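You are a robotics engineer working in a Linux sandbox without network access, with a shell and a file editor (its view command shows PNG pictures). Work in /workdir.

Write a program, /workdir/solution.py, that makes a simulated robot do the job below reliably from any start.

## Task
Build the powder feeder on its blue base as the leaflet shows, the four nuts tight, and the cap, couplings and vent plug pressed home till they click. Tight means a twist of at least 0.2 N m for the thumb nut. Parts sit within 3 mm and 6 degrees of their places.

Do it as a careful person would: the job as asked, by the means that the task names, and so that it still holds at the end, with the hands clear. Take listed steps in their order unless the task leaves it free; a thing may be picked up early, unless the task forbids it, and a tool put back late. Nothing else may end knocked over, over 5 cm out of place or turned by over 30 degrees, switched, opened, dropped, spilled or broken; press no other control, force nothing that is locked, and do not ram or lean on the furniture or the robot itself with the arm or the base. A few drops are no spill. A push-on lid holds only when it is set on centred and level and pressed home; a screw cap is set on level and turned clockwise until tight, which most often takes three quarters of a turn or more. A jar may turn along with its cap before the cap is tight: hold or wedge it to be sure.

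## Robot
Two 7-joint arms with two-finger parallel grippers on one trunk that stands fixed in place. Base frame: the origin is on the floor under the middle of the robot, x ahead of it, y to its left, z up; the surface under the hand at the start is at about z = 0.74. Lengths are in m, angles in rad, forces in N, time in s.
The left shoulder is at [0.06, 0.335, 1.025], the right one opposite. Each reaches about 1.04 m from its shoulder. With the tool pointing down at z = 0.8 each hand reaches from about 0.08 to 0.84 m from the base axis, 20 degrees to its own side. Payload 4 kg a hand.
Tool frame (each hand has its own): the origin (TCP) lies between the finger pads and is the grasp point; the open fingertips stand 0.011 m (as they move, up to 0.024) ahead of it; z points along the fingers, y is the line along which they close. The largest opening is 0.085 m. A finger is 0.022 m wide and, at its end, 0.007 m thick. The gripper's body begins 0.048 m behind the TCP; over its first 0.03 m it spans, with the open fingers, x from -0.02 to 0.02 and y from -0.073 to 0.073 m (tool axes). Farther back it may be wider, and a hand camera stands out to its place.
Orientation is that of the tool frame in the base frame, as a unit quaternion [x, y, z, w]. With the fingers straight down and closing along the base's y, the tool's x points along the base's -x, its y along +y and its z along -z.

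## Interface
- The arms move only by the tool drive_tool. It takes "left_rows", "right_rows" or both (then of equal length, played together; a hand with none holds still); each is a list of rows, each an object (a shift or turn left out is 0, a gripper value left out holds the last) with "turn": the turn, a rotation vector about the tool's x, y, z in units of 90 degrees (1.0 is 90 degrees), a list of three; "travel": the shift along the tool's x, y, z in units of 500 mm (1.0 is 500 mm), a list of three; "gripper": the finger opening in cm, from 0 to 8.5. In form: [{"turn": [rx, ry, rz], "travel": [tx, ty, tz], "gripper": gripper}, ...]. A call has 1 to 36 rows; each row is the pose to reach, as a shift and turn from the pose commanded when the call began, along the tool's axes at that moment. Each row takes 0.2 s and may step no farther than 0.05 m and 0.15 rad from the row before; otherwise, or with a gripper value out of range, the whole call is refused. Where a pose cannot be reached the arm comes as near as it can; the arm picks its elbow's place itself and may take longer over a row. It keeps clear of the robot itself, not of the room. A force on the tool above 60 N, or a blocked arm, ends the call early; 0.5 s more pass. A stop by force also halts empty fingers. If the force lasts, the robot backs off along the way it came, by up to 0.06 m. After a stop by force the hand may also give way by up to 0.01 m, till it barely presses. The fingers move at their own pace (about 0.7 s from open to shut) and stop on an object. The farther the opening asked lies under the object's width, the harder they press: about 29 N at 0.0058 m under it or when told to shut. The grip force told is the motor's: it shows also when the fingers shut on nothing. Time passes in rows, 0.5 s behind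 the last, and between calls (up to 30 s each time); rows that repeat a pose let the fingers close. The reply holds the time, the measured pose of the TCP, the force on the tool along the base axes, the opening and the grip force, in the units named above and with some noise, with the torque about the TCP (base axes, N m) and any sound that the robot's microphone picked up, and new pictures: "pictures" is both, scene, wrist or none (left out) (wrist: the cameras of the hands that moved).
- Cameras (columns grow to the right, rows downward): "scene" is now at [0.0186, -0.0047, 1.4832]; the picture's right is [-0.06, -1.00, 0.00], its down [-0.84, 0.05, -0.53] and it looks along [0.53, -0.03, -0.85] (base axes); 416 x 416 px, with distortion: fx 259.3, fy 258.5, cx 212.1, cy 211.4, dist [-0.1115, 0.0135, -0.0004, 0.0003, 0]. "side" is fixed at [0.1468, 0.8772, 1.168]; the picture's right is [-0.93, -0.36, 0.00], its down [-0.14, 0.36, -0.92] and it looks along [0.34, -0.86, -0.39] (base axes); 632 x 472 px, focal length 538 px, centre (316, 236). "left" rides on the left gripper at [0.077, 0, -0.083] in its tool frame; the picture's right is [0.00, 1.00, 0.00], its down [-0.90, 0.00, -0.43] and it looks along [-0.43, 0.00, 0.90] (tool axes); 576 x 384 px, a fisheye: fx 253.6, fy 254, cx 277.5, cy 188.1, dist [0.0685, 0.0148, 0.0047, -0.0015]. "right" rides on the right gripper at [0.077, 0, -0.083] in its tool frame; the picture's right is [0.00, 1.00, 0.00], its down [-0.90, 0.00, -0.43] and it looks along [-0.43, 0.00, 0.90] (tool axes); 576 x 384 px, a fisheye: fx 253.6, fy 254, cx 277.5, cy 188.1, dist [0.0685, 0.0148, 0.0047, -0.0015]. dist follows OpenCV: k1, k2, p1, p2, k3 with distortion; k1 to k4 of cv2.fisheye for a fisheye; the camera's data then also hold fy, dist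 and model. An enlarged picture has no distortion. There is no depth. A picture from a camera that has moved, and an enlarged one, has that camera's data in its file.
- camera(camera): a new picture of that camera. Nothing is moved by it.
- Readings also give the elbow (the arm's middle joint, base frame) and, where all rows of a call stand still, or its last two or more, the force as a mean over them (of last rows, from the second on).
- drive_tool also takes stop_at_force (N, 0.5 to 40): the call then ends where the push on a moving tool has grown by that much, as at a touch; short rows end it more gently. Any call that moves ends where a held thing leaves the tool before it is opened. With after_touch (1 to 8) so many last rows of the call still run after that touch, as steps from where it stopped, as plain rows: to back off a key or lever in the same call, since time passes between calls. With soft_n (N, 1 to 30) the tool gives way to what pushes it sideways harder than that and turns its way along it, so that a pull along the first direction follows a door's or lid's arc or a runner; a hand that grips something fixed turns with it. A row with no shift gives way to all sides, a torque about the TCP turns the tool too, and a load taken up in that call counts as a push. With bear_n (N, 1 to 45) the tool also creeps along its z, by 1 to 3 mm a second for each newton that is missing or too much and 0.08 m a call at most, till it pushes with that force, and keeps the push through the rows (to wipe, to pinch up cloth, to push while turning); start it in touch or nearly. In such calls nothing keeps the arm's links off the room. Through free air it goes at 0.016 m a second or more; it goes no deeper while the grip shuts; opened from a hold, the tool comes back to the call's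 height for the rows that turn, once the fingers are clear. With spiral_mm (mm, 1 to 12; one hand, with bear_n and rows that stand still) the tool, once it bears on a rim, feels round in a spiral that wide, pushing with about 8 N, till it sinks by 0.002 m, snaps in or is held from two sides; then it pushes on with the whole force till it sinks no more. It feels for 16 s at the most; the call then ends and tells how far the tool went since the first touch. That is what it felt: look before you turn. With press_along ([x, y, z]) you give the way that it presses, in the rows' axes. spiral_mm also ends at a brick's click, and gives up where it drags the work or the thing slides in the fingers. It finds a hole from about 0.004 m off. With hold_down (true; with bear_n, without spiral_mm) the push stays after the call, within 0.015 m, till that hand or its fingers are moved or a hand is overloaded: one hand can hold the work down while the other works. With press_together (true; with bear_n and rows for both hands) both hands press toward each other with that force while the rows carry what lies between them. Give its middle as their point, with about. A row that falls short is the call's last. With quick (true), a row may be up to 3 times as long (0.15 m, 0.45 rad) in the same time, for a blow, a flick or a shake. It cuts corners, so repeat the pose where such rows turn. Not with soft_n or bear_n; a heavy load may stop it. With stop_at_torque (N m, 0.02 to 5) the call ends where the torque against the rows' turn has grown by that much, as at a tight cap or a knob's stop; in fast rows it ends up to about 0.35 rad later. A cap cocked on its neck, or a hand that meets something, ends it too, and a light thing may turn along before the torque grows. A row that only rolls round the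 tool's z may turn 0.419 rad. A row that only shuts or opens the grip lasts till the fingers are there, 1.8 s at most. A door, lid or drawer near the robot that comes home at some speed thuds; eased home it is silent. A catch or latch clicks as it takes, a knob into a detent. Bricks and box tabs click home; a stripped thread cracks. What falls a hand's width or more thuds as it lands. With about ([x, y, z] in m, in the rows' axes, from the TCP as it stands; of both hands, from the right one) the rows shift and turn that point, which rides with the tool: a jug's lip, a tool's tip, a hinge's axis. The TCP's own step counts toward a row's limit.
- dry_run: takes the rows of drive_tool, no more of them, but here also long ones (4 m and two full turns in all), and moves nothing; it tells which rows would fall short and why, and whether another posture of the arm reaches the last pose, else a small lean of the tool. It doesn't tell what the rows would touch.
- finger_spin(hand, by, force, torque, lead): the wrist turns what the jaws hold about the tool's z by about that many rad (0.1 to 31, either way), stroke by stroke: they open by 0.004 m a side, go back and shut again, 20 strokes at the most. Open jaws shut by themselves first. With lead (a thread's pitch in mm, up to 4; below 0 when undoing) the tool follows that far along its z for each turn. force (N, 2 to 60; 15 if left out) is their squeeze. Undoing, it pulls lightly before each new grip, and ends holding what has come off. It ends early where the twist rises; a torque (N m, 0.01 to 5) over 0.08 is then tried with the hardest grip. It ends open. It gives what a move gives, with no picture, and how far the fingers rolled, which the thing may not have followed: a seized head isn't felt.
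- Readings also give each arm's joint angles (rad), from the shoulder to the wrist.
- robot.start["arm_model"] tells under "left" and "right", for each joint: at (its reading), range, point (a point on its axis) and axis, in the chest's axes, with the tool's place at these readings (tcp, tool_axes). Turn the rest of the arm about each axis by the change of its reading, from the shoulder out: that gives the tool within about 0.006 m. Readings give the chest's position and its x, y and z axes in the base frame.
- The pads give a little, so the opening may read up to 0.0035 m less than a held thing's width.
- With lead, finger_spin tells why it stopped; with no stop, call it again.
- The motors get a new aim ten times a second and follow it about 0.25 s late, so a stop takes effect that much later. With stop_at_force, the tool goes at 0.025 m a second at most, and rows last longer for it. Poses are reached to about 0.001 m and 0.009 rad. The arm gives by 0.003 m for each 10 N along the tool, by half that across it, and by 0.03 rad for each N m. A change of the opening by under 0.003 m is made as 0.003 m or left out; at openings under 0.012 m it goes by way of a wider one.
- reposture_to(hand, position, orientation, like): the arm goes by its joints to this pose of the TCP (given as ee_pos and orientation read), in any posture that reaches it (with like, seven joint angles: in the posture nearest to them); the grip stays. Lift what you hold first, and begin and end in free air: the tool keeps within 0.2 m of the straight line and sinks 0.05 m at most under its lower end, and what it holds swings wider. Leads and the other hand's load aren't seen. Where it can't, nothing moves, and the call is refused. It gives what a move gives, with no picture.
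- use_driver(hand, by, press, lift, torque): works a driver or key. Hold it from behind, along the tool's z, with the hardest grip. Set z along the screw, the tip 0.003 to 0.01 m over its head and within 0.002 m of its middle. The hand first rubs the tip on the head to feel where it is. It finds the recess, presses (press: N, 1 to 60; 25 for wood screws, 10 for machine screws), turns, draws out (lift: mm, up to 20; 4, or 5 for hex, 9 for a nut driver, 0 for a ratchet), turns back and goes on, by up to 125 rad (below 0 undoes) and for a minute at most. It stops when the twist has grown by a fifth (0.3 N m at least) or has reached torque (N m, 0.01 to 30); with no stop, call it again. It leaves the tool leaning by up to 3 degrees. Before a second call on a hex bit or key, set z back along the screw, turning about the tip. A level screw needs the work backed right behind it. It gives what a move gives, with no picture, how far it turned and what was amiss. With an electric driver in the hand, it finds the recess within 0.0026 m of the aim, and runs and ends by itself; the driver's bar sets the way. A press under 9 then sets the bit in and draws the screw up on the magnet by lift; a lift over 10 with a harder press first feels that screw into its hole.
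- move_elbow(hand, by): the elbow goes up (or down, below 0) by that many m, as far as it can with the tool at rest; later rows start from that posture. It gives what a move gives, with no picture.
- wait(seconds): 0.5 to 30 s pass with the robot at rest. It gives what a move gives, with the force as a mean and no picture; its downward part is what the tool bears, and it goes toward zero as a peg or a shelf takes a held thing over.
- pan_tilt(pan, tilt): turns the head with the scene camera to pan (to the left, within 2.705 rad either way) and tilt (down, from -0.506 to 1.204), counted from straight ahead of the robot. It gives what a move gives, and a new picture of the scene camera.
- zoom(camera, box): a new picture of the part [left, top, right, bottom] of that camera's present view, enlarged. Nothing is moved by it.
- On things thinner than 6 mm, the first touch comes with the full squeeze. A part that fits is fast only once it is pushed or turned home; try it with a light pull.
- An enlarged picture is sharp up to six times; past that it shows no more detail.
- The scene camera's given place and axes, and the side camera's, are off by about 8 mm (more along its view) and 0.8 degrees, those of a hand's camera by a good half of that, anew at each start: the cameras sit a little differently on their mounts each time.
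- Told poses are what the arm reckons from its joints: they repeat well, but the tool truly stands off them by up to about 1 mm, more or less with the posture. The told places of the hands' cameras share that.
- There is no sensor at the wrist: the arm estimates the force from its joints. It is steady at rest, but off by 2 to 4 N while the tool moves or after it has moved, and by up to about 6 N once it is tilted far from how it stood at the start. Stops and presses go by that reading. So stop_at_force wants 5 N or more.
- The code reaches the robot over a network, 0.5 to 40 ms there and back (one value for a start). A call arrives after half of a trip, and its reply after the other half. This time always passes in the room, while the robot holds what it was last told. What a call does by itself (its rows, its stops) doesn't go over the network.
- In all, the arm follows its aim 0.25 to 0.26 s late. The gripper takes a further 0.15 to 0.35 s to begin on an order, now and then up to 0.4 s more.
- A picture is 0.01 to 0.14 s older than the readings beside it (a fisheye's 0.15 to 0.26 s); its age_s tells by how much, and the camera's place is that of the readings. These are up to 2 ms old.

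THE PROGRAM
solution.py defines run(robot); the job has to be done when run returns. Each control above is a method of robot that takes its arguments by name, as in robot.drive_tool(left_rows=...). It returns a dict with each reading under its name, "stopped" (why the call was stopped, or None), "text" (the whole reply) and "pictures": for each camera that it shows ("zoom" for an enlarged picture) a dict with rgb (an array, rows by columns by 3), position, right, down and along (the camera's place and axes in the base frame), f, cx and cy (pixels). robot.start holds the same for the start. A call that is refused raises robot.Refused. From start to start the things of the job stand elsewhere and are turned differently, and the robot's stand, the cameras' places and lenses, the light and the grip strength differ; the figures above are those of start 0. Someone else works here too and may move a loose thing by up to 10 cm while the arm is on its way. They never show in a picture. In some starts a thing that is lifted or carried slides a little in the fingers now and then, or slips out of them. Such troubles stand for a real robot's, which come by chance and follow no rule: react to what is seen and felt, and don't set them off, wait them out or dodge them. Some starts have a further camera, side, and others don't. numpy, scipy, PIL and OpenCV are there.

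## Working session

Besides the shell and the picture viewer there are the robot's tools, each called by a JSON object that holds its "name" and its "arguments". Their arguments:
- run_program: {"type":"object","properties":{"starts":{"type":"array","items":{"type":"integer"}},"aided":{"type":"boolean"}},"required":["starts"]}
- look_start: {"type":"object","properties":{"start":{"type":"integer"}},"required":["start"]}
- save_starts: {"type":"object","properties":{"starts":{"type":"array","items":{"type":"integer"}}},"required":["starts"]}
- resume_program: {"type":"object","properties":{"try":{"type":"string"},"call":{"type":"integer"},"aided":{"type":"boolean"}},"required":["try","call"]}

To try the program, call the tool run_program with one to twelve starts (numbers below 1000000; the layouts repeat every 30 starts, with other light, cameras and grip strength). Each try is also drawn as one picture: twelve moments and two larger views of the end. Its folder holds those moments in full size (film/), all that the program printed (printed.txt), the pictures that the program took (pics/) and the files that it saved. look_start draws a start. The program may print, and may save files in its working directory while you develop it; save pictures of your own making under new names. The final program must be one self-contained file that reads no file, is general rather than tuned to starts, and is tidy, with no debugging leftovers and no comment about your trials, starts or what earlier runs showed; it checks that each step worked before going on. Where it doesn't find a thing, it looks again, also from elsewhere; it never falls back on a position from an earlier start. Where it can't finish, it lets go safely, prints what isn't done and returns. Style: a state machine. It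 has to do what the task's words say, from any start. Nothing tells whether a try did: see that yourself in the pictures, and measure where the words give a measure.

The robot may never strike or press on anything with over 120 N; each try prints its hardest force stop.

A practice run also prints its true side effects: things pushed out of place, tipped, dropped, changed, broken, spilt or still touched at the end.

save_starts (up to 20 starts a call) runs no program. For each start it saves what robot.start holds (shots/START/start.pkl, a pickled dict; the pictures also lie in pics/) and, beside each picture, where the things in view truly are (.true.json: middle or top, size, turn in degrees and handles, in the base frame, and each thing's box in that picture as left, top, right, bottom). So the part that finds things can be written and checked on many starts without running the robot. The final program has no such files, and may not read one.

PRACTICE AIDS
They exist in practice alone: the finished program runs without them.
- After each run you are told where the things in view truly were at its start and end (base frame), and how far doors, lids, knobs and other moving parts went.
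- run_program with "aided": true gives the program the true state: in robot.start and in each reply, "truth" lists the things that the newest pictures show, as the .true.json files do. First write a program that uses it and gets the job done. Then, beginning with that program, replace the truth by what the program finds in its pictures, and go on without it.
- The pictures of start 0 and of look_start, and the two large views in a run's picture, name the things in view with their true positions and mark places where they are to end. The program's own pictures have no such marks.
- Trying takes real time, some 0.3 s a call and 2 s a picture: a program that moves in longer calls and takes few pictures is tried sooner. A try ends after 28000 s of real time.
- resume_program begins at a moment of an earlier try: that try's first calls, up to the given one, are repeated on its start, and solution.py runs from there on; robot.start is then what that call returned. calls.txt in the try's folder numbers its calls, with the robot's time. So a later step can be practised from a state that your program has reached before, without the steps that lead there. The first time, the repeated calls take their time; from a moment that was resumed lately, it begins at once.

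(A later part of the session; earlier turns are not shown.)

View /tmp/m.png

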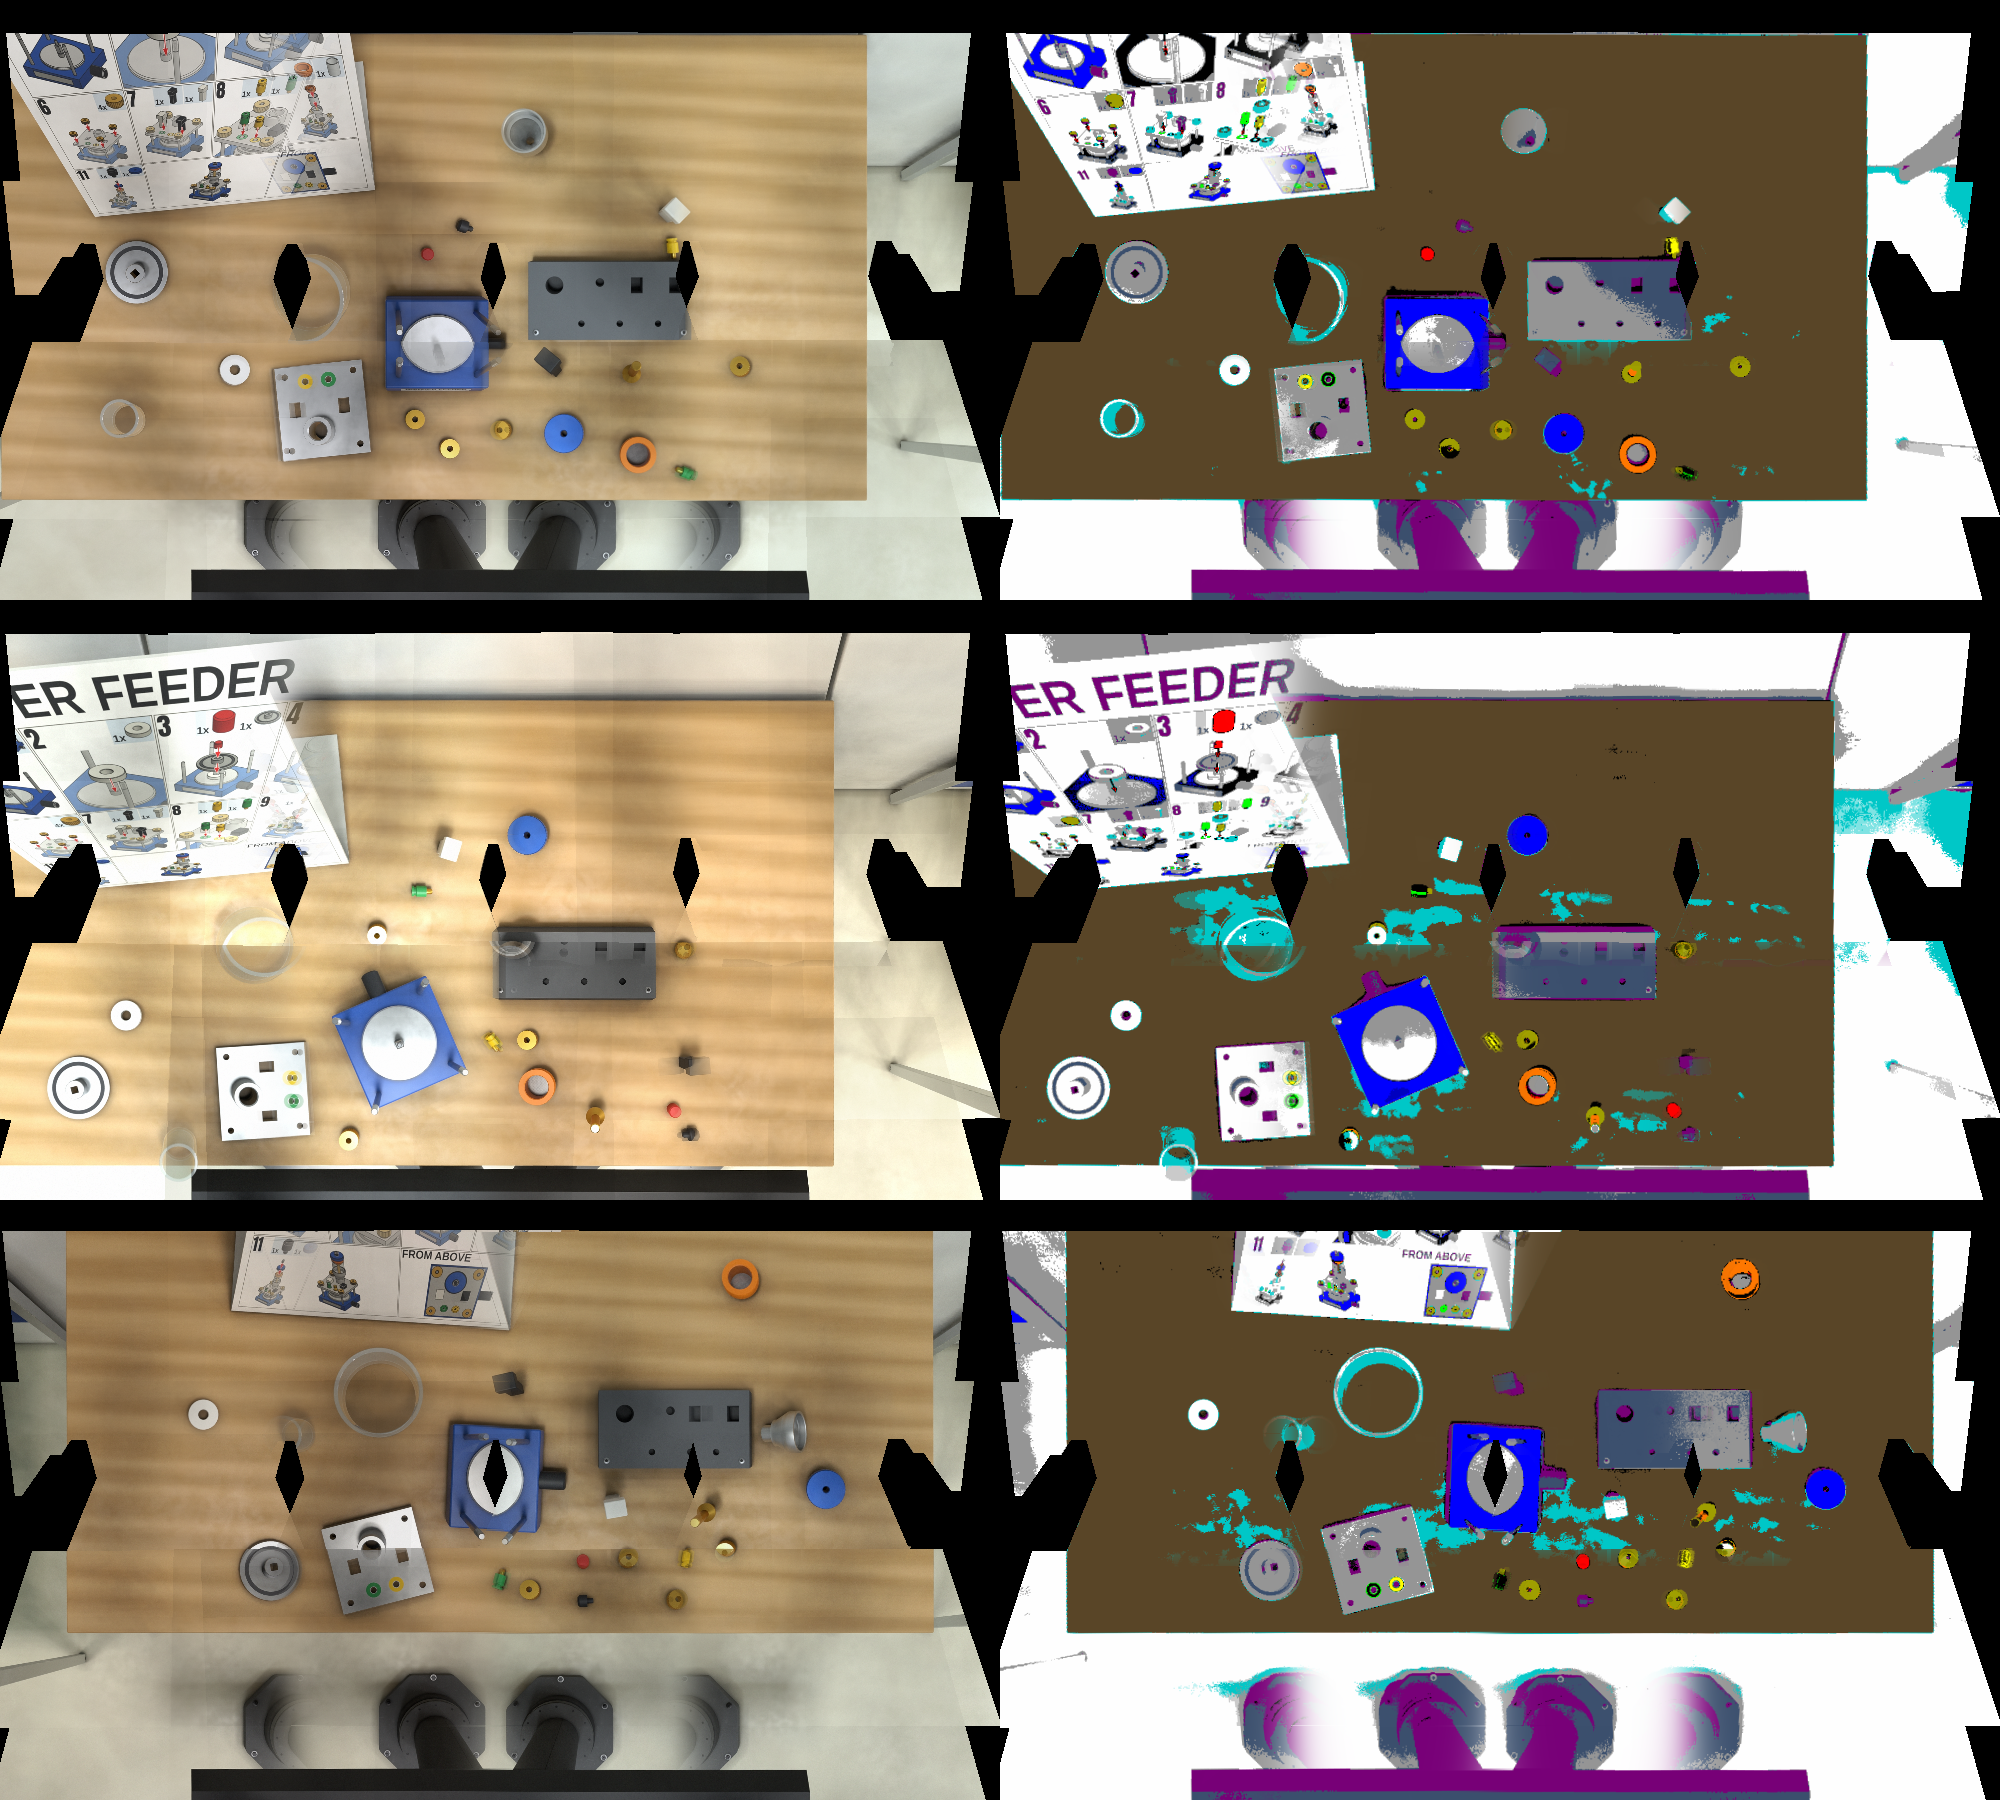

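```bash
cd /workdir && ls
```

```text
dev
pics
runs
shots
solution.py
src
start0
```

```bash
cd /workdir && cat src/10_geometry.py src/20_models.py
```

```text
"""Assembles the powder feeder on its blue base.

Lengths are in mm and poses are 4x4 matrices in the robot's base frame. Parts are
found and measured by fitting their edge models to pictures of the hand cameras.
"""
import functools
import itertools
import math
from dataclasses import dataclass, field

import cv2
import numpy as np
from scipy import ndimage
from scipy.spatial.transform import Rotation

# ---------------------------------------------------------------------------
# Geometry
# ---------------------------------------------------------------------------

X, Y, Z = np.eye(3)
DEG = math.pi / 180


def unit(v):
    v = np.asarray(v, float)
    return v / (np.linalg.norm(v, axis=-1, keepdims=True) + 1e-12)


def frame(position=(0, 0, 0), axes=None):
    pose = np.eye(4)
    pose[:3, 3] = position
    if axes is not None:
        pose[:3, :3] = axes
    return pose


def shift(x=0.0, y=0.0, z=0.0):
    return frame((x, y, z))


def turn(vector):
    return frame(axes=cv2.Rodrigues(np.asarray(vector, float))[0])


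def turn_z(angle):
    return turn(Z * angle)


def turn_y(angle):
    return turn(Y * angle)


def rotvec(pose):
    return Rotation.from_matrix(pose[:3, :3]).as_rotvec()


def twist(six):
    """The pose of a shift (first three numbers) and a rotation vector (last three)."""
    return frame(six[:3]) @ turn(six[3:6])


def inverse(pose):
    back = pose[:3, :3].T
    return frame(-back @ pose[:3, 3], back)


def apply(pose, points):
    return np.asarray(points, float) @ pose[:3, :3].T + pose[:3, 3]


def place(pose):
    return pose[:3, 3].copy()


def heading(pose):
    return math.atan2(pose[1, 0], pose[0, 0])


def bearing(angle):
    return np.array([math.cos(angle), math.sin(angle), 0.0])


def wrap(angle, period=2 * math.pi):
    return (angle + period / 2) % period - period / 2


def angle_between(a, b):
    return math.acos(float(np.clip(unit(a) @ unit(b), -1, 1)))


def swing(a, b):
    """The shortest turn that takes direction a to direction b."""
    return turn(unit(np.cross(a, b)) * angle_between(a, b))


def level(position, yaw=0.0):
    return frame(position) @ turn_z(yaw)


# ---------------------------------------------------------------------------
# Solids and their edges
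# ---------------------------------------------------------------------------


def circle(centre, radius, step, fewest=24):
    count = int(np.clip(2 * math.pi * radius / step, fewest, 200))
    a = (np.arange(count) + 0.5) * 2 * math.pi / count
    cos, sin, zero = np.cos(a), np.sin(a), np.zeros(count)
    return centre + radius * np.stack([cos, sin, zero], 1), np.stack([-sin, cos, zero], 1)


def segment(a, b, step):
    length = np.linalg.norm(b - a)
    count = int(np.clip(length / step, 1, 60))
    t = (np.arange(count)[:, None] + 0.75) / (count + 0.5)
    return a + t * (b - a), np.tile((b - a) / length, (count, 1))


class Lathe:
    """A solid of revolution. Its (radius, height) profile runs upward on the outside."""

    def __init__(self, profile, paint, at=(0, 0, 0), axes=None, clear=False):
        self.profile = np.array(profile, float)
        self.paint, self.clear = paint, clear
        self.pose = frame(at, axes)
        self.back = inverse(self.pose)
        self.faces = [(a, b) for a, b in zip(self.profile, np.roll(self.profile, -1, 0))
                      if a[0] > 0 or b[0] > 0]

    def edges(self, eye, step):
        eye = apply(self.back, eye)
        found = [circle(Z * z, r, step) for r, z in self.profile if r > 0]
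        for (r0, z0), (r1, z1) in self.faces:
            if z1 - z0 < 2:
                continue
            cos = (r0 + (r1 - r0) / (z1 - z0) * (eye[2] - z0)) / (math.hypot(*eye[:2]) + 1e-9)
            if abs(cos) < 0.97:
                for side in (-1, 1):
                    out = bearing(math.atan2(eye[1], eye[0]) + side * math.acos(cos))
                    found.append(segment((r0 + 0.02) * out + z0 * Z, (r1 + 0.02) * out + z1 * Z, step))
        return [(apply(self.pose, p), t @ self.pose[:3, :3].T) for p, t in found]

    def surface(self, step):
        rings = [circle(Z * z, r, step, fewest=3)[0] for a, b in self.faces
                 for r, z in np.linspace(a, b, math.ceil(np.linalg.norm(b - a) / step), endpoint=False)]
        return apply(self.pose, np.vstack(rings))

    def hit(self, eye, rays):
        """How many ray lengths from the eye each ray first meets the solid."""
        eye, rays = apply(self.back, eye), rays @ self.back[:3, :3].T
        first = np.full(len(rays), np.inf)
        flat = rays[:, 0] ** 2 + rays[:, 1] ** 2
        mixed = rays[:, :2] @ eye[:2]
        off = eye[:2] @ eye[:2]
        with np.errstate(all="ignore"):
            for (r0, z0), (r1, z1) in self.faces:
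                if z0 == z1:
                    t = (z0 - eye[2]) / rays[:, 2]
                    square = off + 2 * t * mixed + t * t * flat
                    inside = (square >= min(r0, r1) ** 2) & (square <= max(r0, r1) ** 2)
                    first = np.where(inside & (t > 0) & (t < first), t, first)
                    continue
                slope = (r1 - r0) / (z1 - z0)
                r, growth = r0 + slope * (eye[2] - z0), slope * rays[:, 2]
                a, b = flat - growth ** 2, mixed - r * growth
                root = np.sqrt(b * b - a * (off - r * r))
                for t in ((-b - root) / a, (-b + root) / a):
                    z = eye[2] + t * rays[:, 2]
                    inside = (z >= min(z0, z1)) & (z <= max(z0, z1))
                    first = np.where(inside & (t > 0) & (t < first), t, first)
        return first

    def distance(self, points):
        """Distance of points from the solid, below 0 inside it."""
        p = apply(self.back, points)
        q = np.stack([np.hypot(p[:, 0], p[:, 1]), p[:, 2]], 1)
        nearest = np.full(len(q), np.inf)
        inside = np.zeros(len(q), bool)
        for a, b in self.faces:
            t = np.clip((q - a) @ (b - a) / ((b - a) @ (b - a)), 0, 1)
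            nearest = np.minimum(nearest, np.linalg.norm(q - a - t[:, None] * (b - a), axis=1))
            if a[1] != b[1]:
                r = a[0] + (q[:, 1] - a[1]) * (b[0] - a[0]) / (b[1] - a[1])
                inside ^= ((a[1] > q[:, 1]) != (b[1] > q[:, 1])) & (q[:, 0] < r)
        return np.where(inside, -nearest, nearest)


class Block:
    """A box with x, y and z ranges; its edges are rounded by the given radius."""

    clear = False

    def __init__(self, x, y, z, paint, rounding=0.0):
        self.low, self.high = np.array([x, y, z], float).T
        self.paint, self.rounding = paint, rounding

    def edges(self, eye, step):
        found = []
        for along in range(3):
            i, j = (along + 1) % 3, (along + 2) % 3
            for si, sj in itertools.product((-1, 1), repeat=2):
                a = self.low + self.rounding
                a[i] = (self.high if si > 0 else self.low)[i] - si * self.rounding
                a[j] = (self.high if sj > 0 else self.low)[j] - sj * self.rounding
                toward = np.array([si * (eye - a)[i], sj * (eye - a)[j]])
                if toward.max() <= 0:
                    continue
                normal = unit([1, 1] if toward.min() > 0 else np.abs(toward[::-1]))
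                a[i] += si * normal[0] * self.rounding
                a[j] += sj * normal[1] * self.rounding
                b = a.copy()
                b[along] = self.high[along] - self.rounding
                found.append(segment(a, b, step))
        return found

    def surface(self, step):
        ticks = [np.linspace(a, b, math.ceil((b - a) / step) + 1) for a, b in zip(self.low, self.high)]
        points = np.stack(np.meshgrid(*ticks), -1).reshape(-1, 3)
        return points[self.distance(points) > -0.01]

    def hit(self, eye, rays):
        with np.errstate(all="ignore"):
            a = (self.low + self.rounding - eye) / rays
            b = (self.high - self.rounding - eye) / rays
        enter, leave = np.minimum(a, b).max(1), np.maximum(a, b).min(1)
        return np.where((enter < leave) & (enter > 0), enter, np.inf)

    def distance(self, points):
        out = np.maximum(self.low - points, points - self.high)
        return np.linalg.norm(np.maximum(out, 0), axis=1) + np.minimum(out.max(1), 0)


class Model:
    """A rigid thing: solids, and the circles (x, y, z, r) and rectangles on their tops."""

    def __init__(self, solids, circles=(), slots=()):
        self.solids, self.circles, self.slots = solids, circles, slots
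        corners = np.vstack([p for s in solids for side in (-1, 1)
                             for p, _ in s.edges(side * np.full(3, 1e4), 2.0)])
        self.low, self.high = corners.min(0), corners.max(0)
        self.middle = (self.low + self.high) / 2
        self.radius = np.linalg.norm(corners - self.middle, axis=1).max()

    def skin(self):
        """Points all over the surface, and the paint at each."""
        step = np.clip(self.radius / 10, 2.5, 6)
        patches = [solid.surface(step) for solid in self.solids]
        paints = np.repeat([solid.paint for solid in self.solids], [len(patch) for patch in patches])
        return np.vstack(patches), paints

    def edges(self, eye, step):
        """Points on the edges, their directions and the number of the edge of each."""
        found = [edge for solid in self.solids for edge in solid.edges(eye, step)]
        found += [circle(np.array(c[:3], float), c[3], step) for c in self.circles]
        for x, y, z, width, length in self.slots:
            corners = np.array([x, y, z]) + np.array(
                [[-1, -1, 0], [1, -1, 0], [1, 1, 0], [-1, 1, 0]]) * [width / 2, length / 2, 0]
            found += [segment(a, b, step) for a, b in zip(corners, np.roll(corners, -1, 0))]
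        numbers = np.concatenate([np.full(len(p), k) for k, (p, _) in enumerate(found)])
        return np.vstack([p for p, _ in found]), np.vstack([t for _, t in found]), numbers

    def hit(self, eye, rays):
        first = np.full(len(rays), np.inf)
        for solid in self.solids:
            if not solid.clear:
                first = np.minimum(first, solid.hit(eye, rays))
        return first

    def distance(self, points):
        return np.min([solid.distance(points) for solid in self.solids], axis=0)


def hidden(eye, points, things):
    """Which points the things, (model, pose) pairs, hide from the eye."""
    rays = points - eye
    length = np.linalg.norm(rays, axis=1)
    covered = np.zeros(len(points), bool)
    for model, pose in things:
        to_middle = apply(pose, model.middle) - eye
        along = rays @ to_middle / length
        near = ~covered & (to_middle @ to_middle - along ** 2 < model.radius ** 2)
        if near.any():
            back = inverse(pose)
            first = model.hit(apply(back, eye), rays[near] @ back[:3, :3].T)
            covered[near] = (1 - first) * length[near] > 0.25
    return covered


# ---------------------------------------------------------------------------
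# The feeder, its parts and the hand
# ---------------------------------------------------------------------------

TABLE_Z = 740.0
CORNERS = [(-54, -54), (54, 54), (54, -54), (-54, 54)]
STUD_TOP = 107.0


def lathe(paint, *profile, **options):
    return Model([Lathe(profile, paint, **options)])


BASE = Model([
    Block((-72, 72), (-72, 72), (0, 30), "blue", rounding=3.0),
    Lathe([(0, 30), (52, 30), (52, 33), (50, 35), (0, 35)], "metal"),
    Lathe([(0, 35), (7, 35), (7, 43), (0, 43)], "metal"),
    Block((-4.8, 4.8), (-4.8, 4.8), (43, 61.6), "metal"),
    Lathe([(0, 63), (3, 63), (3, 71.5), (2, 73), (0, 73)], "metal"),
    Lathe([(0, 70), (12.8, 70), (12.8, 106.3), (0, 106.3)], "black",
          at=(0, 0, 15.7), axes=turn_y(90 * DEG)[:3, :3]),
    *[Lathe([(0, 30), (3.95, 30), (3.95, 106), (3, STUD_TOP), (0, STUD_TOP)], "metal", at=(x, y, 0))
      for x, y in CORNERS]])

RACK_TOP = 23.5
RACK = Model([Block((-55, 55), (-115, 115), (0, RACK_TOP), "slate")],
             circles=[(-32, -68, RACK_TOP, 4.3), (-32, -14, RACK_TOP, 4.3), (-32, 40, RACK_TOP, 4.3),
                      (22, 78, RACK_TOP, 12.4), (22, 14, RACK_TOP, 5.6)],
             slots=[(22, -38, RACK_TOP, 22, 16), (22, -92, RACK_TOP, 22, 16)])

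GLIDE_RING = lathe("white", (7.5, 0), (22, 0), (22, 9.3), (21.3, 10), (8.2, 10), (7.5, 9.3))
DISC = Model([Lathe([(0, 0), (46, 0), (46, 6), (13.5, 6), (13.5, 18.3), (12.8, 19), (0, 19)], "metal")],
             circles=[(0, 0, 6, 33), (0, 0, 6, 39)], slots=[(0, 0, 19, 10.5, 10.5)])
CAP = lathe("red", (0, 0), (9, 0), (9, 12.9), (7.5, 14.4), (0, 14.4))
CHAMBER_RING = lathe("clear", (52.5, 0), (58, 0), (58, 52), (52.5, 52), clear=True)
COVER = Model([Block((-68, 68), (-68, 68), (0, 10), "metal"),
               Lathe([(12.4, 9.9), (20, 9.9), (20, 31.5), (19.5, 32), (13.9, 32), (12.4, 30.5)], "metal",
                     at=(0, 30, 0))],
              circles=[(x, y, 10, 4.6) for x, y in CORNERS]
              + [(x, -44, 10, r) for x in (-17, 17) for r in (4.3, 5.45, 10.8)],
              slots=[(x, -4, 10, 15.9, 21.9) for x in (-36, 36)])
NUT = lathe("brass", (4.3, 0), (8, 0), (8, 2), (13.95, 2), (13.95, 15), (4.3, 15))
FUNNEL = lathe("metal", (5.6, 0), (11, 0), (12, 1), (12, 18), (19, 18), (29, 41), (29, 55.5), (28.5, 56),
               (26.5, 56), (25.5, 55), (25.5, 46), (21, 46), (5.6, 17.5))
STIRRER = lathe("brass", (0, 0), (4.2, 0), (5.2, 1), (5.2, 16), (13, 28), (6, 36), (6, 72), (5, 73), (0, 73))
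SIGHT_TUBE = lathe("clear", (21, 0), (25, 0), (25, 56), (21, 56), clear=True)
SIEVE = lathe("orange", (0, 0), (19.5, 0), (20.5, 1), (20.5, 10), (26, 10), (26, 19.5), (25.5, 20),
              (18, 20), (17, 19), (17, 2), (0, 2))
LID = lathe("blue", (4.3, 0), (15.5, 0), (16.5, 1), (16.5, 8), (27.8, 8), (27.8, 19.2), (27, 20),
            (5.3, 20), (4.3, 19))
VENT_PLUG = lathe("black", (0, 0), (2.7, 0), (3.9, 1.8), (3.9, 9), (9, 9), (9, 20), (6, 23), (0, 23))


def shoe(paint):
    return Model([Block((-7.5, 7.5), (-10.5, 10.5), (0, 43), paint, rounding=0.8),
                  Block((-11, 11), (-14, 14), (41, 55), paint, rounding=1.2)])


def coupling(paint):
    return Model([Lathe([(0, 0), (2.8, 0), (3.9, 1.5), (3.9, 9), (0, 9)], "brass"),
                  Lathe([(0, 9), (8, 9), (8, 23.1), (7, 24.1), (6, 24.1), (6, 27.1), (7.45, 27.1),
                         (7.45, 30.1), (0, 30.1)], paint)])


PAD_LENGTH, PAD_WIDTH, PAD_THICKNESS, PAD_CORNER = 37.2, 22.0, 6.65, 4.5
WIDEST = 85.0
WRIST_BEHIND = 309.5


def fingertip(opening):
    """How far the fingertips stand ahead of the tool's origin."""
    return math.sqrt(57.15 ** 2 - (opening / 2 - 5.8) ** 2) - 32.8


def hand_model(opening):
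    """The hand and wrist in the tool's frame; the first two solids are the pads."""
    tip, half = fingertip(opening), opening / 2

    def pair(width, inner, outer, back, front):
        return [Block((-width / 2, width / 2), sorted((side * (half + inner), side * (half + outer))),
                      (tip - back, tip - front), "black") for side in (-1, 1)]

    return Model([*pair(PAD_WIDTH, 0, PAD_THICKNESS, PAD_LENGTH, 0),
                  *pair(16, PAD_THICKNESS, 13.5, 40, 6),
                  *pair(36, 0.5, 31, 60, 38),
                  Block((-20, 20), (-73, 73), (-95, min(tip - 54, -44)), "black"),
                  Block((63, 99), (-16, 16), (-114, -79), "black"),
                  Block((36, 70), (-8, 8), (-124, -100), "black"),
                  Block((-56, -30), (-20, 20), (-118, -78), "black"),
                  Block((30, 76), (-48, 48), (-162, -136), "white"),
                  Lathe([(0, -WRIST_BEHIND - 45), (50, -WRIST_BEHIND - 45), (50, -230), (39, -190),
                         (39, -92), (0, -92)], "white")])


def finger_shadow(opening):
    """What the fingers hide from the hand's camera."""
    return Model(hand_model(opening).solids[:6])


class PadEdges:
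    """The edges of the two pads that the hand's camera sees best."""

    clear = True

    def __init__(self, opening):
        tip, x = fingertip(opening), PAD_WIDTH / 2
        back, front = tip - PAD_LENGTH, tip - PAD_CORNER - 0.5
        self.lines = []
        for side in (-1, 1):
            inner, outer = side * opening / 2, side * (opening / 2 + PAD_THICKNESS)
            self.lines += [((x, inner, back), (x, inner, front)), ((x, outer, back), (x, outer, front)),
                           ((x, inner, back), (x, outer, back)),
                           ((x - 1.1, inner, tip - 1.4), (x - 1.1, outer, tip - 1.4)),
                           ((-x, inner, back + 12), (-x, inner, front)),
                           ((5 - x, inner, tip), (x - 5, inner, tip))]

    def edges(self, eye, step):
        return [segment(np.array(a), np.array(b), step) for a, b in self.lines]
```

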